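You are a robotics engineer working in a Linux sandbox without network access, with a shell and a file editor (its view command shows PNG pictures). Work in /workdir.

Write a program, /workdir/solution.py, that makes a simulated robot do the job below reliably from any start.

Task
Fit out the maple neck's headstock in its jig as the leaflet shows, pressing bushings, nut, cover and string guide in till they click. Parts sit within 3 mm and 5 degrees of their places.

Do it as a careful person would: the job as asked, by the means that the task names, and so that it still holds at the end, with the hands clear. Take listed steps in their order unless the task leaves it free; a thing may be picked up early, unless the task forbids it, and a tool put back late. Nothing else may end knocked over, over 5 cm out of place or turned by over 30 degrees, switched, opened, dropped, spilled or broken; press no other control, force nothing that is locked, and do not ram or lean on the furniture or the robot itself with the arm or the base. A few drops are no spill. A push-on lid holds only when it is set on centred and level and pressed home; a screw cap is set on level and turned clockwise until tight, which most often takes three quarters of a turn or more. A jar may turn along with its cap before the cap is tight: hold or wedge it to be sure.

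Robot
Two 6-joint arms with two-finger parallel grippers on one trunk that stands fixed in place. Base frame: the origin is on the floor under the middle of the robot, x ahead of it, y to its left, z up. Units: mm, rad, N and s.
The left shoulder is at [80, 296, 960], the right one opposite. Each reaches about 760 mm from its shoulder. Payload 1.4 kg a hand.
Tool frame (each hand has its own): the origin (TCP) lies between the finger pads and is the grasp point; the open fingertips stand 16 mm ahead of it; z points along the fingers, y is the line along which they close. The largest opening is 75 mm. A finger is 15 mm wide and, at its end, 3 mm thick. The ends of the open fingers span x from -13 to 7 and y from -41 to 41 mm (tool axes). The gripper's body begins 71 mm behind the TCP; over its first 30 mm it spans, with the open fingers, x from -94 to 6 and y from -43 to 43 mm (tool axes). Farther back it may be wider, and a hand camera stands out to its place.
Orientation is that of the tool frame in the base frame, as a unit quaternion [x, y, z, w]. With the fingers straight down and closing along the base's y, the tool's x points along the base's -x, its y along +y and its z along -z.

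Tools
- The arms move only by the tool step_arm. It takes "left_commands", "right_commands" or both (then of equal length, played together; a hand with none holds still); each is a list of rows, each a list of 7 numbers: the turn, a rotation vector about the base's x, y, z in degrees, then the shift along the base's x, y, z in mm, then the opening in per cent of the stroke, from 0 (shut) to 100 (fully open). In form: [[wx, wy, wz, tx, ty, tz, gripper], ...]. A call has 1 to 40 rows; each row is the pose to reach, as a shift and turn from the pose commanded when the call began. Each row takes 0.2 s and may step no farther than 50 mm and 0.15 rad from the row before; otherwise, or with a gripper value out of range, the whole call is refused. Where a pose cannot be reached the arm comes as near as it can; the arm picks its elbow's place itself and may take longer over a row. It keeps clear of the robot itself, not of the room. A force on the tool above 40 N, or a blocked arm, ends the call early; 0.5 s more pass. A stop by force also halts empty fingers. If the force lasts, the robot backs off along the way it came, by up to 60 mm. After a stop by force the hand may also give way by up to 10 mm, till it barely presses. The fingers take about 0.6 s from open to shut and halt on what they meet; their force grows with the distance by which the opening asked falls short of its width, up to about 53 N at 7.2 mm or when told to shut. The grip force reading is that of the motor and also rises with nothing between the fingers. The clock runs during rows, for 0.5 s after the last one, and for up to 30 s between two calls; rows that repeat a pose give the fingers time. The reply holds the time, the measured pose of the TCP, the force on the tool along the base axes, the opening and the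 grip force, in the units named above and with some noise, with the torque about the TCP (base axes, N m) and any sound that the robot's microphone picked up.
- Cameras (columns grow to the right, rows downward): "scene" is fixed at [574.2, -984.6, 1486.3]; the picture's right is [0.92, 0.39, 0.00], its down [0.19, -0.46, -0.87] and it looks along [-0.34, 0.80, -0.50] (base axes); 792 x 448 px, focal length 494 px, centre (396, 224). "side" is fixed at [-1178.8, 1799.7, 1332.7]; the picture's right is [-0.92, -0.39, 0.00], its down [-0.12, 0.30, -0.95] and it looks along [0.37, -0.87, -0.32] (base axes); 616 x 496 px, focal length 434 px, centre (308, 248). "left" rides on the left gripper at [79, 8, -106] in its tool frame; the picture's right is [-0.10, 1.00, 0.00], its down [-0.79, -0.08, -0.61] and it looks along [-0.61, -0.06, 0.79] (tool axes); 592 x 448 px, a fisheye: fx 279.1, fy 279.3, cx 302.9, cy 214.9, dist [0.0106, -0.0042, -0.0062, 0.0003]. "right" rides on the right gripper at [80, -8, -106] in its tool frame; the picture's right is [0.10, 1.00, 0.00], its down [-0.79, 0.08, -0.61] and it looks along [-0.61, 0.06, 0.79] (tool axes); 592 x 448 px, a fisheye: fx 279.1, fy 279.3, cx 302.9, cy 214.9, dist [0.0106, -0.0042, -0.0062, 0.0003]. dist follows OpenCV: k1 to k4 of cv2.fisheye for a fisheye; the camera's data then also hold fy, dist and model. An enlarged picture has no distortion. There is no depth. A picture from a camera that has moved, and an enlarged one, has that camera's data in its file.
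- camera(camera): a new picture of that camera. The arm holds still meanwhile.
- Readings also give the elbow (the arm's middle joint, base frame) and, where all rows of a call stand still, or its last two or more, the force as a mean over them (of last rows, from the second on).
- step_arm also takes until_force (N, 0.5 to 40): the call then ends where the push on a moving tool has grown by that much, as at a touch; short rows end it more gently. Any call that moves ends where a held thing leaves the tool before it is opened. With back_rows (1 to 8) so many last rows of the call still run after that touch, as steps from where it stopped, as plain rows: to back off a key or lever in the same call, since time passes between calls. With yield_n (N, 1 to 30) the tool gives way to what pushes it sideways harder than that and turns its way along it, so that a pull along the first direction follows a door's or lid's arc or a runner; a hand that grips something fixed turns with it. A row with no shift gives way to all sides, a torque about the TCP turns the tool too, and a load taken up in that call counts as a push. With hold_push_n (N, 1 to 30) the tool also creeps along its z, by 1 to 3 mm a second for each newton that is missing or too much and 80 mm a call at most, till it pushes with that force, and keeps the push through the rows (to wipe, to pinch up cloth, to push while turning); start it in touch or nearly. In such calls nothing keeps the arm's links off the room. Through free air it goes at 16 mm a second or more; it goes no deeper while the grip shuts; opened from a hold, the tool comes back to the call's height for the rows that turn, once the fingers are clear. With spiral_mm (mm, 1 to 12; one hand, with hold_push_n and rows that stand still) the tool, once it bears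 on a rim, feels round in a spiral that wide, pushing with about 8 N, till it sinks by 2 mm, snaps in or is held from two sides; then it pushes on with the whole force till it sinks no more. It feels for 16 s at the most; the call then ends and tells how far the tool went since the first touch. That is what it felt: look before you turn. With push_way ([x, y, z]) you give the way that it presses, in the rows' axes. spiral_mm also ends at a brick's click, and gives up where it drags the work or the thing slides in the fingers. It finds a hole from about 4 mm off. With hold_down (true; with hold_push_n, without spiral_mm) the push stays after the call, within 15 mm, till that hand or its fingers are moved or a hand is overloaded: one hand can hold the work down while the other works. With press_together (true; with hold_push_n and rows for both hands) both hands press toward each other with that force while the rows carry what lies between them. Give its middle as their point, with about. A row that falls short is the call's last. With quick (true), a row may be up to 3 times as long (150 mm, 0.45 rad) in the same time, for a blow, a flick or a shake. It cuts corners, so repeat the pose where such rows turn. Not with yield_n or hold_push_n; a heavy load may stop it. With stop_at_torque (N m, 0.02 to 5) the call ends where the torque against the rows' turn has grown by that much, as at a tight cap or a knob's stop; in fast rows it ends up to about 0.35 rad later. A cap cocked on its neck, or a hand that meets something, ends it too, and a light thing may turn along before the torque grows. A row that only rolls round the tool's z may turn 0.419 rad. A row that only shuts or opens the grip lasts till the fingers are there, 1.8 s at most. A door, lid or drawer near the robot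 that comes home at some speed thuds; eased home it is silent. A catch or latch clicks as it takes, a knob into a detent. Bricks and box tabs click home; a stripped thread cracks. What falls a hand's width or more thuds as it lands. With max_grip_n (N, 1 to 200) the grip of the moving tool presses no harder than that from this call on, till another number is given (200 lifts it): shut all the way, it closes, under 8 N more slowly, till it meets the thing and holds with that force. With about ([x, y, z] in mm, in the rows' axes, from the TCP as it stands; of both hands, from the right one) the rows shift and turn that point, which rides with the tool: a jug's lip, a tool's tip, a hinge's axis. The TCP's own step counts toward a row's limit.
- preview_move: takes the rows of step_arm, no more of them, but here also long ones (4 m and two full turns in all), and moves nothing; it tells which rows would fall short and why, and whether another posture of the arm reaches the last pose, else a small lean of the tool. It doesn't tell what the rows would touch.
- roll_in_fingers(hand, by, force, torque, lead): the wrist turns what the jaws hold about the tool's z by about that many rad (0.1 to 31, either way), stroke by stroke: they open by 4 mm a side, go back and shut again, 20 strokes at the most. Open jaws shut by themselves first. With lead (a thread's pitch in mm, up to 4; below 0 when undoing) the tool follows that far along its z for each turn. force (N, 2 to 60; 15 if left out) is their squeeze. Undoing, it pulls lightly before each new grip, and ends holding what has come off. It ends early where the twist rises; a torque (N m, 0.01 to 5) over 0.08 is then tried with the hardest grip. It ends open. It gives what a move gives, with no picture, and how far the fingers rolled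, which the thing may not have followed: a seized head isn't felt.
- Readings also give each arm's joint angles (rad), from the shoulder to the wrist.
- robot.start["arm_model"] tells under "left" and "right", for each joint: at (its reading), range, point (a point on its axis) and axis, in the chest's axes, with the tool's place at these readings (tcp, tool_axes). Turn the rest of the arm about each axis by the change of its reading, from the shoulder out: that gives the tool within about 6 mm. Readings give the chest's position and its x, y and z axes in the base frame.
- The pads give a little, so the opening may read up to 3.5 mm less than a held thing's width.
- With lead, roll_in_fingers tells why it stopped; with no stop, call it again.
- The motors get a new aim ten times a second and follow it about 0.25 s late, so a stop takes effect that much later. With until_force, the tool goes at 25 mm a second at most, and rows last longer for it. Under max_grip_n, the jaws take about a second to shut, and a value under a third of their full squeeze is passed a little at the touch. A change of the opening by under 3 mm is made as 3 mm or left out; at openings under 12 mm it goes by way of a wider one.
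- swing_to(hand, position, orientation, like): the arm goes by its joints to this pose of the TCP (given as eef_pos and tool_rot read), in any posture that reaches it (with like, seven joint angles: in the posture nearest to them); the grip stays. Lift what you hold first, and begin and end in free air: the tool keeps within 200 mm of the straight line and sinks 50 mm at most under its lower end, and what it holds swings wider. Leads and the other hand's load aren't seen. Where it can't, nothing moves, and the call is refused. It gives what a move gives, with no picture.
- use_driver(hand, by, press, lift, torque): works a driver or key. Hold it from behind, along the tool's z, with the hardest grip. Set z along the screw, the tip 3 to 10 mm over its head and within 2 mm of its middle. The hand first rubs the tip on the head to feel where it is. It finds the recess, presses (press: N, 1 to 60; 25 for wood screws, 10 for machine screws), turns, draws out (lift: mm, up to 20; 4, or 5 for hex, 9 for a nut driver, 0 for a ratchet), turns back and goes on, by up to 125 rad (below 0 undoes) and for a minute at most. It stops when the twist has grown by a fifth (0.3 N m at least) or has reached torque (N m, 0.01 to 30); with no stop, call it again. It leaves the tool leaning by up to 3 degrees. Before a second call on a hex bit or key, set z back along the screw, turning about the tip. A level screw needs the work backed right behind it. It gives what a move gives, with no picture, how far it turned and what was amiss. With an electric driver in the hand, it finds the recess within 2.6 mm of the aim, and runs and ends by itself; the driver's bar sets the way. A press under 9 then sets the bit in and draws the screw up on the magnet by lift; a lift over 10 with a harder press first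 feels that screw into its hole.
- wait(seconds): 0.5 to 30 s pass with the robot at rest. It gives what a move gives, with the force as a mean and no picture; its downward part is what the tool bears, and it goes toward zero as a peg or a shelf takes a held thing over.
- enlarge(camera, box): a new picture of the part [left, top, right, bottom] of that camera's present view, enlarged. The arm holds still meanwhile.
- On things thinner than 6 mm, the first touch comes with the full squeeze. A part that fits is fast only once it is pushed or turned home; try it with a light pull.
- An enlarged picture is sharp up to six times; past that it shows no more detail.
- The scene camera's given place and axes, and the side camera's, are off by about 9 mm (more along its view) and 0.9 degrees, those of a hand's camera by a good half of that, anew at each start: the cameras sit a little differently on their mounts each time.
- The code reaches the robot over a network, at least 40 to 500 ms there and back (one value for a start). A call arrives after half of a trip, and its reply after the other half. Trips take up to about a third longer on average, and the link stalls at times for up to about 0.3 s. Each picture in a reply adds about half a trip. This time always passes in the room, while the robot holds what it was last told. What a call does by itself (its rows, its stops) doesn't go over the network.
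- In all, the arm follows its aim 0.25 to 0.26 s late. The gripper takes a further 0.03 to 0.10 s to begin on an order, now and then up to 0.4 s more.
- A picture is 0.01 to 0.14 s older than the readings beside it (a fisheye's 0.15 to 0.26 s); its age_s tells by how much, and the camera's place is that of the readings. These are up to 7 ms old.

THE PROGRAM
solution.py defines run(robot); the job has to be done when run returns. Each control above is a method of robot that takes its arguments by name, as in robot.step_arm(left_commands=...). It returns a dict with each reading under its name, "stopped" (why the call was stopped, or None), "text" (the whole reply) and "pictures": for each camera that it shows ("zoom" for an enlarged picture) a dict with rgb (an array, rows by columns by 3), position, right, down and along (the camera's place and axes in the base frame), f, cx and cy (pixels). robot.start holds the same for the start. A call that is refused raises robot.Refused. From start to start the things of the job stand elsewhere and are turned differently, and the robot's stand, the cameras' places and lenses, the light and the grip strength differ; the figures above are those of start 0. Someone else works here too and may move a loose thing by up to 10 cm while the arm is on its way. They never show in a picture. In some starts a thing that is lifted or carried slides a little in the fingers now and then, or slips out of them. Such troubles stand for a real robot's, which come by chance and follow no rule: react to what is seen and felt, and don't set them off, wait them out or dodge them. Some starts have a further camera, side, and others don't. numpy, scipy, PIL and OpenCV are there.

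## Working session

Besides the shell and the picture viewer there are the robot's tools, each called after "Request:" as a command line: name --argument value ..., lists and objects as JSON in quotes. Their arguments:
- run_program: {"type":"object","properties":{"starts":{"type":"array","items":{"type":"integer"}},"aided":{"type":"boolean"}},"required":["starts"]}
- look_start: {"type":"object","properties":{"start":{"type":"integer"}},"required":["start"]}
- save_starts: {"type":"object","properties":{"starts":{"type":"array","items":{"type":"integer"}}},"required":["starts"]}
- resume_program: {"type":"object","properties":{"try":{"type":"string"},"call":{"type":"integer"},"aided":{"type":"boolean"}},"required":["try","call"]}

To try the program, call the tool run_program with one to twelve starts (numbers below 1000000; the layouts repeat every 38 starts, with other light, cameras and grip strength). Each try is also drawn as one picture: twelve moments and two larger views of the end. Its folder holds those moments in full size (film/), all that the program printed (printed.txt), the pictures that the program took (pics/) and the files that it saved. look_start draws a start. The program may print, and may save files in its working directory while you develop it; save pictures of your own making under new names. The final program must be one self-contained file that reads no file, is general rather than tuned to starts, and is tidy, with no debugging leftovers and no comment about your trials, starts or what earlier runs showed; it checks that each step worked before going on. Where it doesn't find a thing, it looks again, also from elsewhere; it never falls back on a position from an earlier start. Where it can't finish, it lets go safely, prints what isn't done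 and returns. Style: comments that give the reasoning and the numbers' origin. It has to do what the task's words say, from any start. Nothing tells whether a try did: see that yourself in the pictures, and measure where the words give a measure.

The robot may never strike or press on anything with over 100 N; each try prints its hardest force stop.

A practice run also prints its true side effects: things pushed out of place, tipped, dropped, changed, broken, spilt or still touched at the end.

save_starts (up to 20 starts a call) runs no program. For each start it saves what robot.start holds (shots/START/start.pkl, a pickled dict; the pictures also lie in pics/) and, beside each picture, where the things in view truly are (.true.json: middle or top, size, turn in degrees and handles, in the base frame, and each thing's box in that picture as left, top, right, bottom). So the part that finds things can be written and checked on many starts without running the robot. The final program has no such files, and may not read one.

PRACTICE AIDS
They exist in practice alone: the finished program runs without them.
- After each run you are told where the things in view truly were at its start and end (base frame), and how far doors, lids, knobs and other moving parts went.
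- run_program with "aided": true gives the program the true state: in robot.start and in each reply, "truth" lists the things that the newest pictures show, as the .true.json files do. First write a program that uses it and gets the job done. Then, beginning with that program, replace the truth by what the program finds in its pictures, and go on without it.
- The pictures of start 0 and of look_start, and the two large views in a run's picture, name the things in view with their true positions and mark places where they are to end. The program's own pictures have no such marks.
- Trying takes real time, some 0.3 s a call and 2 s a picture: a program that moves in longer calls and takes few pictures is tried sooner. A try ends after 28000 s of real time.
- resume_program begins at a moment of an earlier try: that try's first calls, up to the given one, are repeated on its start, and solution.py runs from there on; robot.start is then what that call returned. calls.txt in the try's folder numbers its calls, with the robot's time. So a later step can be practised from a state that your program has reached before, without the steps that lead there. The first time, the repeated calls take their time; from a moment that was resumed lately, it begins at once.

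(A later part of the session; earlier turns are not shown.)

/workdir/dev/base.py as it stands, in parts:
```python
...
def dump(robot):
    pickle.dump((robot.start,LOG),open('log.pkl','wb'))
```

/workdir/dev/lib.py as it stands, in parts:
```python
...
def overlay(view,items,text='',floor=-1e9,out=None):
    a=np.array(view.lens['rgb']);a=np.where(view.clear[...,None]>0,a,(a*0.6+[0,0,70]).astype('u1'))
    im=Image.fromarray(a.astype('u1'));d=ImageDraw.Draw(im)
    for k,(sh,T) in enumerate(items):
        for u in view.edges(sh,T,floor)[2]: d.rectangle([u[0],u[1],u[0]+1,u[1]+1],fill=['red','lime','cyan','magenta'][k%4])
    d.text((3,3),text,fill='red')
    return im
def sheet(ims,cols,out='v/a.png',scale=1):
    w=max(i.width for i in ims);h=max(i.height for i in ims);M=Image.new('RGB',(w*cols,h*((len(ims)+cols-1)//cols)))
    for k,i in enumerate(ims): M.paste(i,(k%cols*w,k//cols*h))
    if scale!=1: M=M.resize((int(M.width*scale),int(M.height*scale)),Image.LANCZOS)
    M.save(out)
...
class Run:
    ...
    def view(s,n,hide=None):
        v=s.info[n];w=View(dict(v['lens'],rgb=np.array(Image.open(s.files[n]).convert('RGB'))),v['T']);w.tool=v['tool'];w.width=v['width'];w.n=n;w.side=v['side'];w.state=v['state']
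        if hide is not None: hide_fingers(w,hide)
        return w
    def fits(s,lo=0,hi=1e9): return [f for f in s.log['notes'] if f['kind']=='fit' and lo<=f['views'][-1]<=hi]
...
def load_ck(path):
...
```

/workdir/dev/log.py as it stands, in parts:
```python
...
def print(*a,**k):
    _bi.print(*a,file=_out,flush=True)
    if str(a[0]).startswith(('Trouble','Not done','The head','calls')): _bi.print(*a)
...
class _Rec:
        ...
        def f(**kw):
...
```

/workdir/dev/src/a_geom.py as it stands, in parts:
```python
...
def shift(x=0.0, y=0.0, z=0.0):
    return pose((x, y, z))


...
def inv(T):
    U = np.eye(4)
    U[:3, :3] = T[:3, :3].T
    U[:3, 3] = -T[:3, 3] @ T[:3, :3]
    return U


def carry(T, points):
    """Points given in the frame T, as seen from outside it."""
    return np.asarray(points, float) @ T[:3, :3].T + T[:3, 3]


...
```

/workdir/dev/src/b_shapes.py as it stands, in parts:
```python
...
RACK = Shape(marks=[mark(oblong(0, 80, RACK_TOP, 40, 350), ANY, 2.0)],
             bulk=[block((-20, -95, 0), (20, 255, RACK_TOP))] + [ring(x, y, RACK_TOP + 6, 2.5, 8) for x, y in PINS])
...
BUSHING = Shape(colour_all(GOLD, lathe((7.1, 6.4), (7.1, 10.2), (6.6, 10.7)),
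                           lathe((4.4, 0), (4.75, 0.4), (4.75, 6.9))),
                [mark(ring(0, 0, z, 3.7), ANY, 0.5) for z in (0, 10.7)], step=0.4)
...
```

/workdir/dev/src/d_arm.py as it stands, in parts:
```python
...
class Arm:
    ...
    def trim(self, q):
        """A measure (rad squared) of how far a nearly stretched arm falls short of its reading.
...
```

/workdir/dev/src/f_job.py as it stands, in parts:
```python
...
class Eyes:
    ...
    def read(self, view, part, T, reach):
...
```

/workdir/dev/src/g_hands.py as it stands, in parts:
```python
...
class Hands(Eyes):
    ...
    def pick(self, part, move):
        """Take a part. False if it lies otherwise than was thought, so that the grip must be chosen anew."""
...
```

View /workdir/v/a.png

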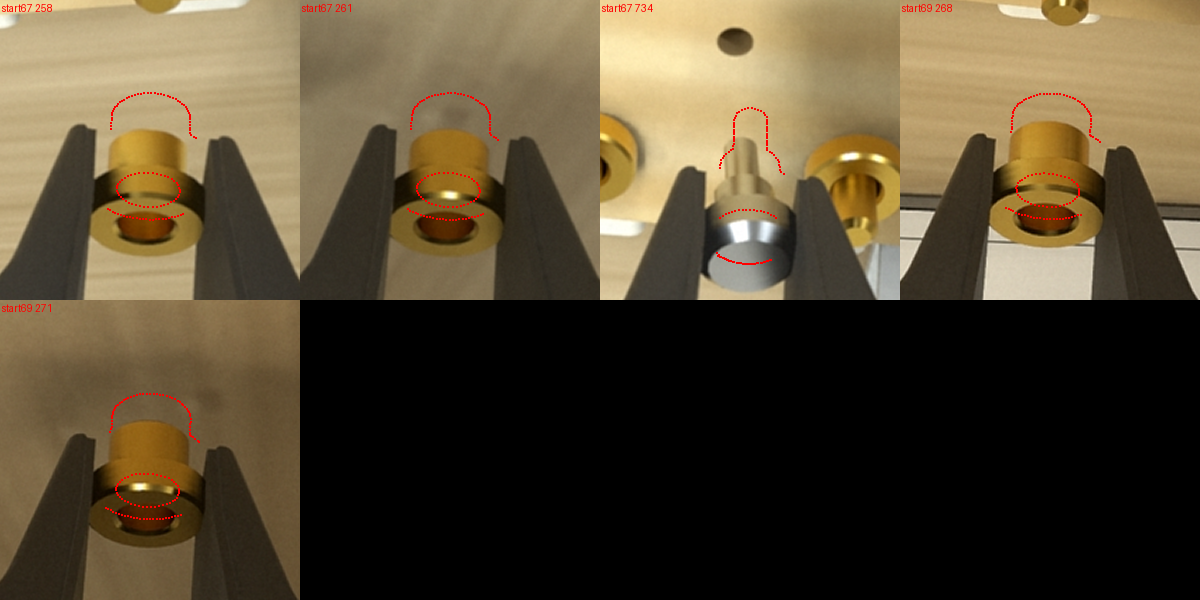

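```bash
cd /workdir && cat > dev/t_pick.py <<'E'
exec(open('/workdir/dev/q.py').read())
import re
rows=[]
for d in sorted(glob.glob('/workdir/runs/059_start*')+glob.glob('/workdir/runs/061_start*')):
    r=Run(d);job=load_ck(d+'/ck_3.pkl');F=r.fits()
    runs=[x for x in r.log['notes'] if x['kind']=='run' and x['who'][1:3]==['grip','pick']]
    for x in runs:
        arm=job.right if x['side']=='right' else job.left
        fs=[f for f in F if f['views'][0]>x['n'] and f['a'] and tuple(f['a'][0][:4])==(0.7,0.7,0.7,0.06)]
        if not fs or fs[0]['views'][0]>x['n']+8: continue
        n=fs[0]['views'][0];fs=[f for f in fs if f['views'][0]==n];best=max(fs,key=lambda f:f['support'])
        info=r.info[n];cam=info['T'];P=shift(z={'HEAD':30,'BUSHING':8.5,'NUT':8.5,'COVER':9.2,'GUIDE':15.5}[best['shape']])
        a,b=(inv(cam)@fs[0]['T0']@P)[:3,3],(inv(cam)@best['T']@P)[:3,3]
        off=(b/b[2]-a/a[2])*a[2]
        q=x['q'];rows.append((d[-8:],x['side'],best['shape'],q[2],float(arm.trim(q)[0]),off[1],off[0],best['support'],q[0],arm.calibration.value[arm.side][:6]))
pickle.dump(rows,open('dev/pick.pkl','wb'))
R=[x for x in rows if x[3]<0.8 or x[7]<0.6]
for x in sorted(R,key=lambda x:x[4])[::1]:
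    if abs(x[5])>1.5 or x[7]<0.6 or x[3]<0.62: print(x[0],x[1],x[2][:5],'q3 %.2f trim %.3f down %.1f right %.1f sup %.2f q1 %.2f'%x[3:9],np.degrees(x[9]).round(1))
A=np.array([x[3:8] for x in rows if x[7]>0.6])
for lo,hi in((0,.6),(.6,.7),(.7,.8),(.8,1),(1,1.3),(1.3,3)):
    m=(A[:,0]>lo)&(A[:,0]<=hi);print(lo,hi,m.sum(),A[m,2].mean().round(2),A[m,2].std().round(2))
E
python3 dev/t_pick.py; sed -n '/def slip/,/def base/p' dev/src/d_arm.py | head -14
```

```text
_start59 right HEAD q3 1.74 trim -0.152 down 0.1 right -0.1 sup 0.23 q1 0.56 [ 2.4 -0.1  0.  -6.   0.3  2.5]
_start60 right GUIDE q3 0.89 trim -0.038 down -0.8 right 0.1 sup 0.57 q1 0.85 [ 0.6  0.2  0.2 -1.9  1.2  2.6]
_start67 right BUSHI q3 0.91 trim 0.000 down 2.0 right -0.5 sup 0.37 q1 0.78 [ 1.2  0.9  0.1  0.   0.9 -0.2]
_start67 right GUIDE q3 0.95 trim 0.000 down 1.9 right -0.2 sup 0.57 q1 0.66 [ 1.2  0.9  0.1  0.   0.9 -0.2]
start165 right HEAD q3 1.77 trim 0.008 down 1.2 right -1.3 sup 0.35 q1 -0.34 [ 1.3  0.6 -0.1  0.3  0.4  1.7]
_start69 right BUSHI q3 0.99 trim 0.008 down 1.1 right -0.3 sup 0.39 q1 0.80 [-1.2  0.1 -0.4  0.4 -1.4  0.4]
start190 right HEAD q3 1.27 trim 0.050 down 0.1 right -0.2 sup 0.16 q1 0.79 [ 0.9  0.4 -0.3  2.4 -0.1  1.5]
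start190 right COVER q3 2.14 trim 0.069 down -1.1 right 0.2 sup 0.42 q1 0.21 [ 0.9  0.4 -0.3  2.4 -0.1  1.5]
_start25 right HEAD q3 1.94 trim 0.084 down -0.9 right -0.1 sup 0.56 q1 -0.13 [ 1.1  0.4  0.2  2.8  1.3 -0.2]
start190 left NUT q3 1.18 trim 0.131 down 1.1 right 0.1 sup 0.44 q1 0.35 [-1.  -0.3  0.4  4.7  0.5  2.1]
0 0.6 0 nan nan
0.6 0.7 0 nan nan
0.7 0.8 1 0.97 0.0
0.8 1 55 0.27 0.72
1 1.3 125 0.48 0.86
1.3 3 335 0.26 0.56
    def slip(self, q, sense):
        """How far the true joint angles lie from the readings `q`."""
        zero, sag, play = self.calibration.value[self.side][:18].reshape(3, 6)
        T, jacobian = self.forward(q)
        middle = T[..., :3, :3] @ (-44, 0, -100)  # of the hand, whose weight bends the arm
        lever = jacobian[..., 4, :] * middle[..., :1] - jacobian[..., 3, :] * middle[..., 1:2] - jacobian[..., 2, :]
        return zero + sag * lever / 100 + play * sense

    def trim(self, q):
        """A measure (rad squared) of how far a nearly stretched arm falls short of its reading.

        A zero error of the wrist's pitch would shift the fingertips outward by 250 mm a rad. Sightings
        show nine tenths of that taken back, by turns of the joints that are right to the first order
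        only. So, with links of 258 mm, an elbow that reads as bent by b reaches as if it were bent by/workdir/dev/t_pick.py:22: RuntimeWarning: Mean of empty slice.
  m=(A[:,0]>lo)&(A[:,0]<=hi);print(lo,hi,m.sum(),A[m,2].mean().round(2),A[m,2].std().round(2))
numpy/_core/_methods.py:144: RuntimeWarning: invalid value encountered in scalar divide
  ret = ret.dtype.type(ret / rcount)
numpy/_core/_methods.py:222: RuntimeWarning: Degrees of freedom <= 0 for slice
  ret = _var(a, axis=axis, dtype=dtype, out=out, ddof=ddof,
numpy/_core/_methods.py:180: RuntimeWarning: invalid value encountered in divide
  arrmean = um.true_divide(arrmean, div, out=arrmean,
numpy/_core/_methods.py:214: RuntimeWarning: invalid value encountered in scalar divide
  ret = ret.dtype.type(ret / rcount)
```

```bash
cd /workdir && cat > dev/t_pick2.py <<'E'
exec(open('/workdir/dev/q.py').read())
for d,lo,hi in (('061_start67',249,258),('061_start69',257,268)):
    r=Run('runs/'+d)
    for x in r.log['notes']:
        if x['kind']=='run' and lo<=x['n']<=hi:
            rep=r.log['calls'][x['n']-1][2]
            print(x['n'],x['who'][1:],carry(x['tool'],(0,0,11)),'q-aim mrad',((x['q']-x['aims'][-1])*1000).round(0),rep['right_contact_force'],rep['right_width'])
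    job=load_ck('runs/'+d+'/ck_3.pkl');c=job.calibration.value['right'];print(np.degrees(c[:6]),c[6:12]*1000,c[12:18]*1000,c[18:21],np.degrees(c[21:24]),c[24:27],np.degrees(c[27:30]))
    print([ (t['name'],t['middle']) for t in r.log['calls'][hi][2].get('truth',[]) if 0])
ims=[]
r=Run('runs/061_start67');r2=Run('runs/061_start69')
for R,n in ((r,250),(r2,258)):
    n=min(k for k in R.info if k>=n);v=R.view(n);job=load_ck(R.dir+'/ck_3.pkl')
    f=[f for f in R.fits(n,n)][-1]
    ims.append(overlay(v,[(BUSHING,f['T']),(RACK,job.bench.rack.T)],str(n)))
sheet(ims,2)
E
python3 dev/t_pick2.py; grep "^sight right" runs/061_start67/dev.txt | cut -c1-110
```

```text
249 ['travel', 'go'] [457.5  111.91 793.24] q-aim mrad [ -3.  -8. -16.  17.   5.   7.] [0.9, 0.7, 0.5] 32.6
251 ['move', 'pick'] [457.98 114.54 773.48] q-aim mrad [  1. -19. -13.  19.  -3.  -2.] [0.8, 1.7, 2.7] 32.6
252 ['land', 'pick'] [464.08 117.1  764.96] q-aim mrad [ -3. -10.  -8. -15.  -4.  -8.] [-5.5, -5.8, 0.5] 32.6
253 ['land', 'pick'] [460.34 115.06 764.36] q-aim mrad [ -3. -15.  -3. -16.  -8.  -9.] [-3.1, -3.7, 1.4] 32.6
254 ['land', 'pick'] [458.57 112.62 762.83] q-aim mrad [ -4. -25.  18. -26. -10.  -5.] [-2.5, -2.6, 2.2] 32.6
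255 ['grip', 'pick'] [456.76 111.04 758.65] q-aim mrad [ -3. -11.   3.  -8.  -7.  -5.] [-6.0, -7.4, 1.3] 13.3
256 ['move', 'pick'] [457.92 112.37 770.72] q-aim mrad [-3. 35. -2. -7. -4. -7.] [0.7, 0.8, -3.4] 13.3
257 ['travel', 'go'] [ 593.5  -257.85  822.93] q-aim mrad [ -5. -18.  -7.   3.  -6.  -5.] [0.5, 0.0, 2.1] 13.3
[ 1.19  0.88  0.05  0.02  0.93 -0.21] [ 0.    0.68  1.47  4.58  3.68 -0.  ] [-2.78 -1.08 -0.48 -0.4  -1.8  -0.04] [-0.75  0.22 -0.58] [-0.01 -1.05  0.03] [-1.62  5.62 -1.77] [-0.27 -0.12  0.15]
[]
257 ['travel', 'go'] [468.58  64.18 798.2 ] q-aim mrad [ -6. -14. -16.  18. -12.  -5.] [0.3, 0.9, 2.3] 33.6
259 ['move', 'pick'] [469.33  64.45 770.98] q-aim mrad [ -3. -17.  -6.  10.  -6.   6.] [0.2, 0.1, 1.8] 33.6
260 ['land', 'pick'] [472.05  66.51 768.8 ] q-aim mrad [ -7. -34.  21. -20. -15.  -8.] [-4.0, -4.6, 1.7] 33.6
261 ['land', 'pick'] [471.01  65.48 763.3 ] q-aim mrad [ -5. -27.  16. -22.  -9.  -9.] [-3.7, -5.3, 1.7] 33.6
262 ['land', 'pick'] [470.04  64.23 760.5 ] q-aim mrad [ -6. -17.   6. -14.  -9.  -8.] [-9.5, -10.5, 2.8] 33.6
263 ['land', 'pick'] [471.08  65.3  763.61] q-aim mrad [ -7. -24.  10. -19. -12.  -8.] [-3.3, -4.7, 1.0] 33.6
264 ['land', 'pick'] [470.27  64.47 762.93] q-aim mrad [ -6. -20.   3. -10.  -9.  -7.] [-4.0, -4.9, 1.7] 33.6
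265 ['grip', 'pick'] [468.66  63.78 759.58] q-aim mrad [ -5. -13.   1.  -5.  -8.  -2.] [-5.3, -7.1, 0.8] 13.2
266 ['move', 'pick'] [470.99  66.1  774.67] q-aim mrad [-4. 29. -1. -9. -6. -3.] [2.8, 2.1, -2.5] 13.2
267 ['travel', 'go'] [ 597.3  -323.52  823.38] q-aim mrad [-5. 18. -1.  0. 11.  4.] [5.2, -0.5, -1.2] 13.2
[-1.19  0.12 -0.41  0.37 -1.41  0.42] [0.   1.48 1.   4.12 4.79 0.  ] [-2.82 -0.62 -0.42 -0.2  -2.01 -0.61] [ 1.   -1.61 -2.96] [-0.06 -0.57 -0.03] [-0.55 -0.08  3.12] [-0.18 -0.08 -0.14]
[]
sight right (0, 20, 14.0) 25 -40 [ 3.58  1.41 -1.24] 1.00 339 chi 0.5
sight right (0, 20, 14.0) 0 50 [ 0.36  0.41 -0.23] 1.00 321 chi 0.8
sight right (0, 80, 14.0) 30 0 [-0.24 -0.11  0.33] 1.00 263 chi 1.1
sight right (0, 100, 14.0) 15 80 [ 0.99  1.15 -0.2 ] 0.98 205 chi 1.3
sight right (0, 20, 14.0) 10 -80 [-0.1  -0.4   0.41] 1.00 337 chi 1.4
sight right (0, 260, 26.0) 25 -40 [0.6  0.14 1.54] 0.98 141 chi 1.2
sight right (0, 0, 22.0) 35 -35 [ 0.15 -0.62 -0.75] 0.99 526 chi 1.0
sight right (0, 0, 22.0) 30 40 [ 0.05 -0.45 -0.19] 0.96 526 chi 0.7
sight right (0, 0, 22.0) 30 0 [ 0.06 -0.94 -0.28] 0.95 530 chi 2.3
sight right (0, 0, 22.0) 10 0 [ 0.7   0.21 -0.15] 0.98 530 chi 1.5
```

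View /workdir/v/a.png

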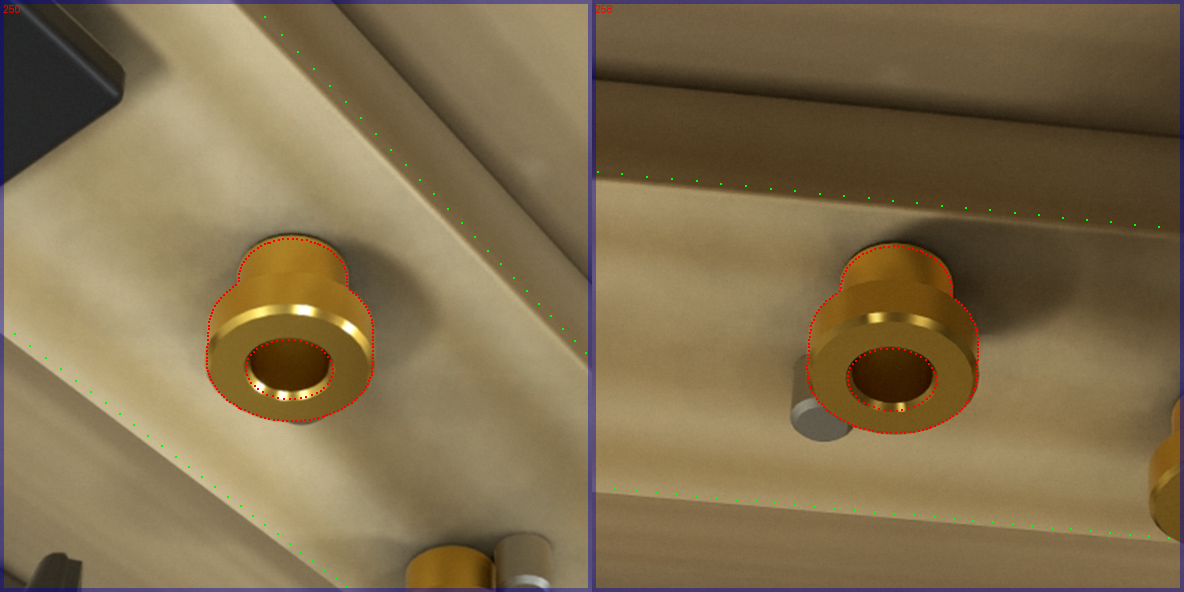

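```bash
cd /workdir; ls dev dev/src; wc -l dev/src/*; cat dev/final.sh dev/mk.sh
```

```text
dev:
a1.py
aimerr.py
align.pkl
arm1.py
arm2.py
arm3.py
base.py
calfit.pkl
calset.pkl
ck.json
e1.py
e2.py
ed.py
err.py
err2.py
final.py
final.sh
final_v1.py
index.py
kin.py
layouts.py
lib.py
log.py
m2.py
m3.py
meas.py
mis.py
mk.sh
mont.py
ortho.py
pick.pkl
pics.py
q.py
reg.pkl
rows.pkl
sfm.py
sfm1.pkl
sfm2.pkl
sfm2.py
sfm3.pkl
sfm3.py
src
src_old1
src_old10
src_old11
src_old12
src_old13
src_old14
src_old2
src_old3
src_old4
src_old5
src_old6
src_old7
src_old8
src_old9
standev.py
stat.py
t.py
t2.py
t3.py
t5.py
t6.py
t7.py
t8.py
t9.py
t_askew.py
t_cal.py
t_far.py
t_lean.py
t_lean2.py
t_line.py
t_line2.py
t_pick.py
t_pick2.py
t_q.py
t_q10.py
t_q2.py
t_q3.py
t_q4.py
t_q5.py
t_q6.py
t_q7.py
t_q8.py
t_q9.py
t_reg.py
t_sink.py
t_turn.py
tab.py
tilts.py
unused.py
x1.py
x10.py
x11.py
x2.py
x3.py
x4.py
x40.py
x5.py
x50.py
x6.py
x7.py
x8.py
x9.py
xdrop.py
xlim.py
xres.py
xres2.py

dev/src:
a_geom.py
b_shapes.py
c_vision.py
d_arm.py
e_world.py
f_job.py
g_hands.py
h_neck.py
i_run.py
   121 dev/src/a_geom.py
   177 dev/src/b_shapes.py
   205 dev/src/c_vision.py
   402 dev/src/d_arm.py
   422 dev/src/e_world.py
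   248 dev/src/f_job.py
   386 dev/src/g_hands.py
   276 dev/src/h_neck.py
   100 dev/src/i_run.py
  2337 total
#!/bin/sh
cat /workdir/dev/src/*.py | grep -v '# DEV$' > /workdir/dev/final.py
#!/bin/sh
# dev build: sources + optional experiment + logging
cd /workdir; cat dev/src/*.py $@ dev/log.py > solution.py; python3 -c "import ast;ast.parse(open('solution.py').read())"; python3 -m pyflakes solution.py 2>/dev/null
```

```bash
cd /workdir; cat dev/src/g_hands.py
```

```text
# --------------------------------------------------------------------------- handling

class Hands(Eyes):
    """Picks parts up, puts them down and fits them."""

    def pick(self, part, move):
        """Take a part. False if it lies otherwise than was thought, so that the grip must be chosen anew."""
        kind, thought, arm = part.kind, part.T, move.arm
        arm.opening = move.width + move.spare
        rise = carry(thought, part.shape.points)[:, 2].max() - carry(thought @ move.grasp, hand_points(0))[:, 2].min()
        above = overlook(arm, thought @ move.grasp, thought[:3, 3], rise + 25)
        self.go(arm, above)
        if not self.examine(arm, part, thought, 10):
            if not self.visit(arm, part, thought, 10):
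                part.lose(thought[:3, 3])
                raise Failure(f'the {kind.name} is no longer where it was')
            self.go(arm, above)
        moved = gap(thought, part.T)
        part.doubts = part.doubts + 1 if norm(moved[:3]) > 5 or norm(moved[3:]) > 0.1 else 0
        if part.doubts > 1:  # when views keep disagreeing, it lies on another side and must be made out anew
            part.lose(part.T[:3, 3])
        if part.doubts:
            return False
        goal, point = part.T @ move.grasp, np.array([0, 0, 11])  # between the pads' ends
        arm.move(raised(goal, rise + 3), 12)
        arm.part = part
        part.lose(part.T[:3, 3])  # till it is let go of in good order
        self.bench.shunned.append(goal)  # till it has proved good
        arm.land(goal, point, (1.4, 1.9 if kind is HEADS else 1.2))
        miss = carry(inv(arm.tool()) @ goal, point) - point
        arm.grip(0)
        print('   grip', miss, arm.width)  # DEV
        if not -2.2 < arm.width - move.width < 1.0:  # the pads give by about 1.2 mm
            raise Failure(f'the {kind.name} is not well in the fingers')
        self.bench.shunned.pop()
        arm.held = shift(miss[0], 0, miss[2]) @ inv(move.grasp)  # closing has centred it between the fingers
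        arm.pinched = arm.width
        arm.move(raised(arm.tool(), 14), 4)
        return True

    @staticmethod
    def check_hold(arm):
        if abs(arm.width - arm.pinched) > 2:
            raise Failure(f'the {arm.part.kind.name} has slipped')

    def carry_to(self, arm, goal):
        tools = np.array([arm.tool(), goal @ inv(arm.held)])
        self.go(arm, tools[1], max(18, *tools[:, 2, 3] - arm.part.shape.bottom(tools @ arm.held)))
        self.check_hold(arm)

    def regard(self, arm):
        """See how the part sits in the fingers. Gives the view, and whether that has shown it."""
        kind = arm.part.kind
        view = self.bench.mask(arm.look(around(carry(arm.tool() @ arm.held, (0, 0, 0)), 48)))
        T, pinched = view.tool @ arm.held, shift(z=kind.height)
        roll = 0.001 if kind.round else 0.05

        def fit_from(likely, spread, up=0.0, turn=0.0):
            place = (likely @ pinched)[:3, 3]
            start = shift(*place - up * DOWN) @ pose(turn=turn * view.tool[:3, 1]) @ shift(*-place) @ likely
            fit = Fit(kind.shape, [view], start, spread, 1.5 if up or turn else 2.5, frame=start @ pinched)
            fit = Fit(kind.shape, [view], fit.T, spread, 1.0, frame=fit.T @ pinched)
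            # An outline that is 0.1 mm off would put the part 1 mm nearer or farther. So, along
            # the line of sight, it is put where it is likeliest without the picture.
            found = (fit.T @ pinched)[:3, 3]
            ray = found - view.T[:3, 3]
            weighed = ray / np.square(spread[:3])
            fit.T = shift(*ray * (weighed @ (place - found)) / (weighed @ ray)) @ fit.T
            return fit

        # The grip is known to 0.7 mm and 3 degrees. Rims and chamfers lie a millimetre apart, so a poor
        # fit is tried again from other starts: higher, lower, and turned about the line between the pads.
        spread = (0.7, 0.7, 0.7, 0.06, 0.06, roll)
        kept = fit_from(T, spread)
        if kept.support < 0.93:
            others = [fit_from(T, spread, *start) for start in itertools.product((-1.5, 0, 1.5), (-0.12, 0, 0.12))]
            kept = max([kept] + others,
                       key=lambda other: other.support + 0.04 * (other is kept) - 0.3 * norm(gap(T, other.T)[3:]))
        print('   held', s6(inv(T @ pinched) @ kept.T @ pinched), '%.2f %d' % (kept.support, kept.count))  # DEV
        # The part may have slid down since, but a slide has to fit clearly better.
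        slid = [fit_from(raised(T, -drop), (0.6, 0.6, 3, 0.12, 0.12, 2 * roll)) for drop in (0, 3, 6, 9)]
        fit = max([kept] + slid, key=lambda other: other.support + 0.1 * (other is kept))
        print('   SLID', s6(inv(T @ pinched) @ fit.T @ pinched), '%.2f %d' % (fit.support, fit.count)) if fit is not kept else None  # DEV
        if fit.support > 0.5:
            arm.held = inv(view.tool) @ fit.T
        return view, fit.support > 0.4

    @staticmethod
    def let_go(arm, T=None):
        """Open the fingers round a part, which is then at T (None: to be looked for), and back off upward."""
        part = arm.part
        part.last = carry(arm.tool(), (0, 0, 11))
        arm.ease()
        arm.grip(max(arm.width + 11, part.kind.opening))
        arm.held, arm.part, part.T = None, None, T
        arm.move(raised(arm.tool(), part.kind.top - part.kind.tips + 25), 8)

    def set_down(self, arm, goal):
        self.carry_to(arm, raised(goal, 15))
        _, shown = self.regard(arm)
        arm.push(raised(goal, 3) @ inv(arm.held), (0, 0, 0), arm.held[:3, 3])
        arm.push(goal @ inv(arm.held), 2 * DOWN, arm.held[:3, 3], 3)
        stands = shown and lean_of(goal) < 1 and arm.part.kind is not GUIDES
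        self.let_go(arm, shift(*(arm.tool() @ arm.held - goal)[:2, 3]) @ goal if stands else None)

    def put_away(self, arm):
        """After a mishap: free the hand, laying what it still holds on the bench."""
        if arm.held is None or arm.width < 1:
            return self.let_go(arm)
        arm.pinched = arm.width
        arm.move(raised(arm.tool(), 25), 5)
        T, spots = arm.tool() @ arm.held, self.bench.free_spots()
        T = np.eye(4) if lean_of(T) < 25 else shift(*-T[:2, 3], -arm.part.shape.bottom(T)) @ T
        goals = np.array([shift(*spot) @ spin(z=yaw) @ T for spot in spots for yaw in YAWS])
        cost = awkwardness(self.bench, arm, arm.part, raised(goals, 3) @ inv(arm.held), BENCH)
        self.set_down(arm, goals[(cost + norm(goals[:, :3, 3] - arm.tool()[:3, 3]) / 500).argmin()])

    @staticmethod
    def refit(base, view):
        """The pose of the jig or the neck as a view shows it; its known pose if too little of it shows."""
        spread = (2, 2, 0.5, 0.003, 0.003, 0.005)
        fit = Fit(base.shape, [view], base.T, spread, 3.0)
        if fit.support < 0.85:  # from 3 mm off, it may have settled on neighbouring edges
            wider = Fit(base.shape, [view], search(base.shape, view, [base.T], 8)[0], spread, 1.5)
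            print('   wider', s6(inv(base.T) @ wider.T), '%.2f %d' % (wider.support, wider.count), s6(inv(base.T) @ fit.T), '%.2f %d' % (fit.support, fit.count))  # DEV
            fit = wider if wider.merit > fit.merit + 20 else fit
        print('   line' if view.arm.part is None else '   base', s6(inv(base.T) @ fit.T), '%.2f %d' % (fit.support, fit.count))  # DEV
        return fit.T if fit.support > 0.5 else base.T

    def aim(self, arm, kind, base, seat):
        """From one picture: the held part's place in the fingers, its seat, and where it must enter."""
        view, shown = self.regard(arm)
        if not shown:
            raise Failure(f'the {kind.name} has turned in the fingers')
        view.cover(kind.shape, view.tool @ arm.held)
        seen = self.refit(base, view)
        goal = seen @ seat
        if kind is not BUSHINGS:
            return goal, goal
        head = min(self.bench.all_of(HEADS), key=lambda head: norm((head.T - goal)[:3, 3]))
        view.uncover()
        self.bench.mask(view, head).cover(kind.shape, view.tool @ arm.held)
        post = seen @ inv(base.T) @ head.T
        fit = Fit(POST, [view], post, (0.7, 0.7, 0.1, 0.002, 0.002, 0.001), 1.5, seen[2, 3] + HEADSTOCK + 0.5)
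        print('   post', s6(inv(post) @ fit.T)[:3], '%.2f %d' % (fit.support, fit.count))  # DEV
        tip = carry(fit.T if fit.support > 0.6 and fit.count > 30 else post, (0, 0, HEADS.top))
        return goal, shift(*(tip - goal[:3, 3])[:2]) @ goal

    @staticmethod
    def height_over(arm, goal):
        return (inv(goal) @ arm.tool() @ arm.held)[2, 3]

    @staticmethod
    def enter(arm, kind, goal, foot):
        """Bring a peg into its hole as one does by feel: tipped, so that `foot`, a point of its edge, is lowest.

        That point dips into the hole from some mm off and is slid against the hole's wall, which
        lines the peg up. Then the peg is set upright and sinks. A bushing goes onto its post the
        same way, with the edge of its bore. The forces (N) are just enough to move the parts,
        which slide easily, past the joints' friction.
        """
        point, way = carry(arm.held, foot), goal[:3, :3] @ kind.ways(foot)[1]

        def tool(inside, depth, tip):
            return goal @ kind.tipped(foot, inside, depth, tip) @ inv(arm.held)

        def tell(name):  # DEV
            T = inv(goal) @ arm.tool() @ arm.held  # DEV
            print('   %-6s' % name, carry(T, foot) - foot - (0, 0, kind.over), s6(T)[3:])  # DEV

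        arm.land(tool(kind.inside, -2, kind.tip), point, (kind.inside / 2, 1.5))
        tell('land')  # DEV
        gap_left = (carry(arm.tool(), point) - carry(tool(0, 1, 0), point))[2]
        arm.push(raised(arm.tool(), -gap_left), 1.2 * DOWN, point, 3)
        tell('touch')  # DEV
        arm.push(tool(0, 2, kind.tip), 2 * DOWN + 1.6 * way, point)
        tell('slide')  # DEV
        arm.push(tool(0, 3, 0), 3 * DOWN + 1.1 * way, point, 5)
        tell('right')  # DEV
        arm.push(tool(0, 5, 0), 4 * DOWN, point, 3)
        tell('sink')  # DEV

    def thread(self, arm, goal):
        """Bring a bushing down its post and into the hole, pushing the post to the hole's middle if need be."""
        point, entry = arm.held[:3, 3], BUSHINGS.entry
        arm.push(raised(goal, entry - 2) @ inv(arm.held), 2.5 * DOWN, point, 5)
        for way in ring(0, 0, 0, 1, 5)[[0, 2, 4, 1, 3]]:
            print('   thread', s6(inv(goal) @ arm.tool() @ arm.held))  # DEV
            if self.height_over(arm, goal) < entry - 2.5:
                break
            arm.push(raised(goal, entry - 3) @ inv(arm.held), 3 * DOWN + 2 * way, point, 3)
        arm.push(goal @ inv(arm.held), 5 * DOWN, point, 3)
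        print('   thread', s6(inv(goal) @ arm.tool() @ arm.held))  # DEV
        return self.height_over(arm, goal) < entry - 2

    def insert(self, arm, part, base, seat):
        """Put the held part into its seat, which is given in the base's frame, and let go of it."""
        kind, bias = part.kind, 0.0
        # The aim is least sure along the line of sight, so later landings are nearer to the camera or farther off.
        for count, beyond in enumerate((0, 0, 1.8, -1.8, 0, 3, -3)):
            self.carry_to(arm, raised(base.T @ seat, kind.over + 13))
            goal, start = self.aim(arm, kind, base, seat)
            if arm.room(raised(goal, kind.over) @ inv(arm.held)) < -0.05:
                raise Failure(f'the {kind.name} sits too far askew in the fingers')
            costs = entry_costs(self.bench, arm, part, goal, inv(arm.held)[None])[:, 0]
            feet = [kind.feet[k] for k in np.argsort(costs) if costs[k] <= costs.min() + 1]
            foot = feet[count % len(feet)]
            sight = unit((goal - arm.camera())[:3, 3] * (1, 1, 0))
            self.enter(arm, kind, start @ shift(bias) if kind is NUTS else shift(*beyond * sight) @ start, foot)
            self.check_hold(arm)
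            off = (inv(goal) @ arm.tool() @ arm.held)[:3, 3]
            if kind.over - off[2] < kind.sunk:
                # It rests on the rim, which tells its height in the fingers. The arm gives by 1 mm under this push.
                arm.held = arm.held @ shift(z=0.7 * np.clip(kind.over - off[2] - 1, -2, 2))
            elif kind is NUTS and abs(off[0]) > 1.3:  # its slot is open at both ends
                bias = np.clip(bias - off[0] / 2, -4, 4)
            elif norm(off[:2]) < 5 and (kind is not BUSHINGS or self.thread(arm, goal)):  # or it is beside its post
                return self.let_go(arm, arm.tool() @ arm.held)
            arm.move(raised(arm.tool(), kind.over + 6 - self.height_over(arm, goal)), 4)
        raise Failure(f'the {kind.name} does not go in')

    @staticmethod
    def stands_in(part, seat):
        off = gap(seat, part.T)
        upright = lean_of(part.T) < 10 and not part.aslant
        return upright and norm(off[:2]) < 2.3 and (part.kind.round or abs(off[5]) < 0.2)

    def check_standing(self, arm, part, base, seat):
        """See that a part stands upright in its hole, about 2 mm proud, as it must before it is pressed."""
        votes = []  # One view can be fooled: by a glint, or by a part that stands higher up and nearer.
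        for yaw in (-35, 35, 0):
            self.go(arm, vantage(arm, seat[:3, 3], 70, 5, yaw))
            view = self.lined_up(arm, base, (inv(base.T) @ seat)[:3, 3], part.kind.scene)
            votes.append(self.is_seated([view], part, raised(seat, 1.5))
                         or self.read(view, part, raised(seat, 2), 8) and self.stands_in(part, seat))
            if sum(votes) == 2:
                return
        raise Failure(f'the {part.kind.name} does not stand in its hole')

    def press(self, arm, part, base, seat):
        """With the fingertips, press a part that stands in its hole, harder and harder till it clicks."""
        kind, (end, back, front) = part.kind, FINGER[0][:3]
        top = raised(seat, kind.top + 2)  # it stands out by about 2 mm
        tools = raised(top, -kind.tips) @ kind.grasps
        # The wrist is the softest joint, so the fingers stand as upright as the reach allows.
        cost = awkwardness(self.bench, arm, part, tools, top[2, 3]) + kind.barred + (TILTS[:, None] / 25) ** 2
        cost += 0.3 * norm(gap(arm.tool(), tools)[..., 3:])
        tool = tools[np.unravel_index(cost.argmin(), cost.shape)]
        point = np.array([(back + front) / 2 - np.clip(tool[2, 0] / 0.15, -1, 1) * 4.5, 0, end])  # their lower end
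        arm.opening = kind.opening
        self.go(arm, raised(tool, 26))
        view = self.lined_up(arm, base, (inv(base.T) @ seat)[:3, 3], kind.scene)
        goal = inv(view.error) @ shift(*top[:3, 3] - carry(tool, point)) @ tool
        arm.grip(kind.opening if kind.press else 0)
        arm.land(raised(goal, 4), point, (1.0, 1.8))
        arm.grip(kind.press)
        arm.push(raised(arm.tool(), goal[2, 3] - arm.tool()[2, 3]), 2 * DOWN, point, 3)
        touch = arm.tool()
        way = DOWN + 0.1 * unit((top[:3, 3] - arm.pivots[0]) * (1, 1, 0))  # slanting outward eases the joints
        # Push fits take up to 30 N. Far out, the joints trail so much from 20 N on that the robot
        # takes the arm for blocked. Its stop comes a moment late, so the push rises at full speed.
        for force in (9, 14, 19, 25, 30):
            off = carry(arm.tool(), point) - carry(goal, point)
            if arm.clicked or norm(off[:2]) > 7 or -off[2] > 6 + force / 4:  # farther, the tips have slid off
                break
            with contextlib.suppress(Stopped):
                arm.push(raised(arm.tool(), -1.5), force * way, point, 1)
            print('   press', force, carry(arm.tool(), point) - carry(goal, point), arm.clicked, 'tilt %.0f' % lean_of(tool @ spin(y=180)))  # DEV
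        arm.push(touch, DOWN, point, 3)
        arm.move(raised(goal, 28), 8)
        arm.grip(kind.opening)

    def lined_up(self, arm, base, point, size):
        """A view of a point of the base, its pose corrected by how the base itself shows in it."""
        view = self.bench.mask(arm.look(around(carry(base.T, point), size)))
        view.error = base.T @ inv(self.refit(base, view))
        view.T, view.tool = view.error @ view.T, view.error @ view.tool
        return view

    def views_of(self, base, point):
        """Two views from different sides, which together tell heights."""
        views = []
        for yaw in (-35, 35):
            self.go(self.right, vantage(self.right, carry(base.T, point), 80, 10, yaw))
            views.append(self.lined_up(self.right, base, point, 80))
        return views

    def is_seated(self, views, part, seat, within=2.0):
        """Whether the views show the part `within` so many mm and 4 degrees of its seat. If so, it gets that pose."""
        kind = part.kind
        for view in views:
            view.uncover()
            self.bench.mask(view, part)
        spread = (0.7, 0.7, 0.3 * len(views) ** 2, 0.015, 0.015, 0.001 if kind.round else 0.03)
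        fit = Fit(kind.shape, views, seat, spread, 1.5, seat[2, 3] + kind.entry + 0.7)
        off = six_of(inv(seat) @ fit.T)
        print('   seated', kind.name, s6(inv(seat) @ fit.T), '%.2f %d' % (fit.support, fit.count))  # DEV
        # In a single view, a part that stands too high may seem to be shifted instead.
        if fit.support > 0.55 and norm(off[:2]) < 1 + len(views) and abs(off[2]) < within and norm(off[3:]) < 0.07:
            part.T = seat @ shift(*off[:2])
            return True
        return False

    def make_fast(self, arm, part, base, seat):
        """Press a part that stands in its seat home, if it is of that kind, and check that it is there."""
        kind, point = part.kind, (inv(base.T) @ seat)[:3, 3]
        for _ in range(4):
            if kind.press is not None and not arm.clicked:
                self.check_standing(arm, part, base, seat)
                with contextlib.suppress(Stopped):
                    self.press(arm, part, base, seat)
        part.T = seat
        seen = self.is_seated([self.lined_up(arm, base, point, kind.scene)], part, seat)
        if not (seen if kind.press is None else arm.clicked):
            if not self.is_seated(self.views_of(base, point), part, seat, 2.0 if kind.press is None else 0.6):
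                raise Failure(f'the {kind.name} is not home')

    def plan(self, kind, seat):
        """The part of the kind that is handiest for a seat, and its next move."""
        bench = self.bench
        for again in (False, True):
            loose = bench.loose(kind)
            there = [part for part in loose if norm((part.T - seat)[:2, 3]) < 25]  # one in the way comes first
            costs = seat_costs(bench, self.right, there[0] if there else Thing(kind.shape, kind=kind), seat)
            moves = {part: next_move(bench, self.arms, part, seat, costs) for part in there or loose}
            if any(move.cost < np.inf for move in moves.values()):
                return min(moves.items(), key=lambda item: item[1].cost)
            if again:
                raise Hopeless(f'no {kind.name} is to be found where the hands can take it')
            for part in moves:  # they may lie otherwise than was thought
                part.lose(part.T[:3, 3])
            self.seek(kind)
            self.hunt(kind, seat[:3, 3])

    def secure(self, part, base, seat):
        """Bring a part home that is in the right hand, or that stands in its seat already."""
        arm, goal = self.right, base.T @ seat
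        arm.clicked = False
        part.homes.append(raised(goal, 0 if part.kind.press is None else 2))
        try:
            if arm.part:
                self.insert(arm, part, base, seat)
            self.make_fast(arm, part, base, goal)
        except Failure:
            if not arm.clicked:
                part.lose(goal[:3, 3])
                raise
            if arm.part:  # what has clicked is fast: pulling at it would lift the neck
                self.let_go(arm)
            part.T = goal
        part.seat = seat

    def carry_out(self, part, move, base):
        """Make a move. True if that has fitted the part."""
        print('move', part.kind.name, s6(part.T), 'cost %.2f' % move.cost, move.arm.side, s6(move.goal), move.last, 'tilt %.0f lean %.0f' % (lean_of(move.grasp @ spin(y=180)), lean_of(part.T)))  # DEV
        if not self.pick(part, move):
            return False
        if move.last:
            self.secure(part, base, inv(base.T) @ move.goal)
        else:
            self.set_down(move.arm, move.goal)
        return move.last

    def install(self, kind, base, seat):
        """Fit one part of the kind, whatever befalls it on the way."""
        mishap = f'the {kind.name} does not lie still'
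        self.bench.whim, self.bench.shunned = 0, []
        for attempt in range(12):
            try:
                for arm in self.arms:
                    if arm.part:
                        self.put_away(arm)
                self.seek(kind)
                for part in self.bench.loose(kind):
                    # One that only needs pressing is left in its hole, unless pressing keeps failing.
                    if kind.press is not None and attempt % 3 < 2 and self.stands_in(part, base.T @ seat):
                        return self.secure(part, base, seat)
                if self.carry_out(*self.plan(kind, base.T @ seat), base):
                    return
            except Hopeless:
                raise
            except Failure as failure:
                mishap, self.bench.whim = str(failure), min(2, self.bench.whim + 0.5)
                print('MISHAP', mishap)  # DEV
        raise Failure(mishap)
```

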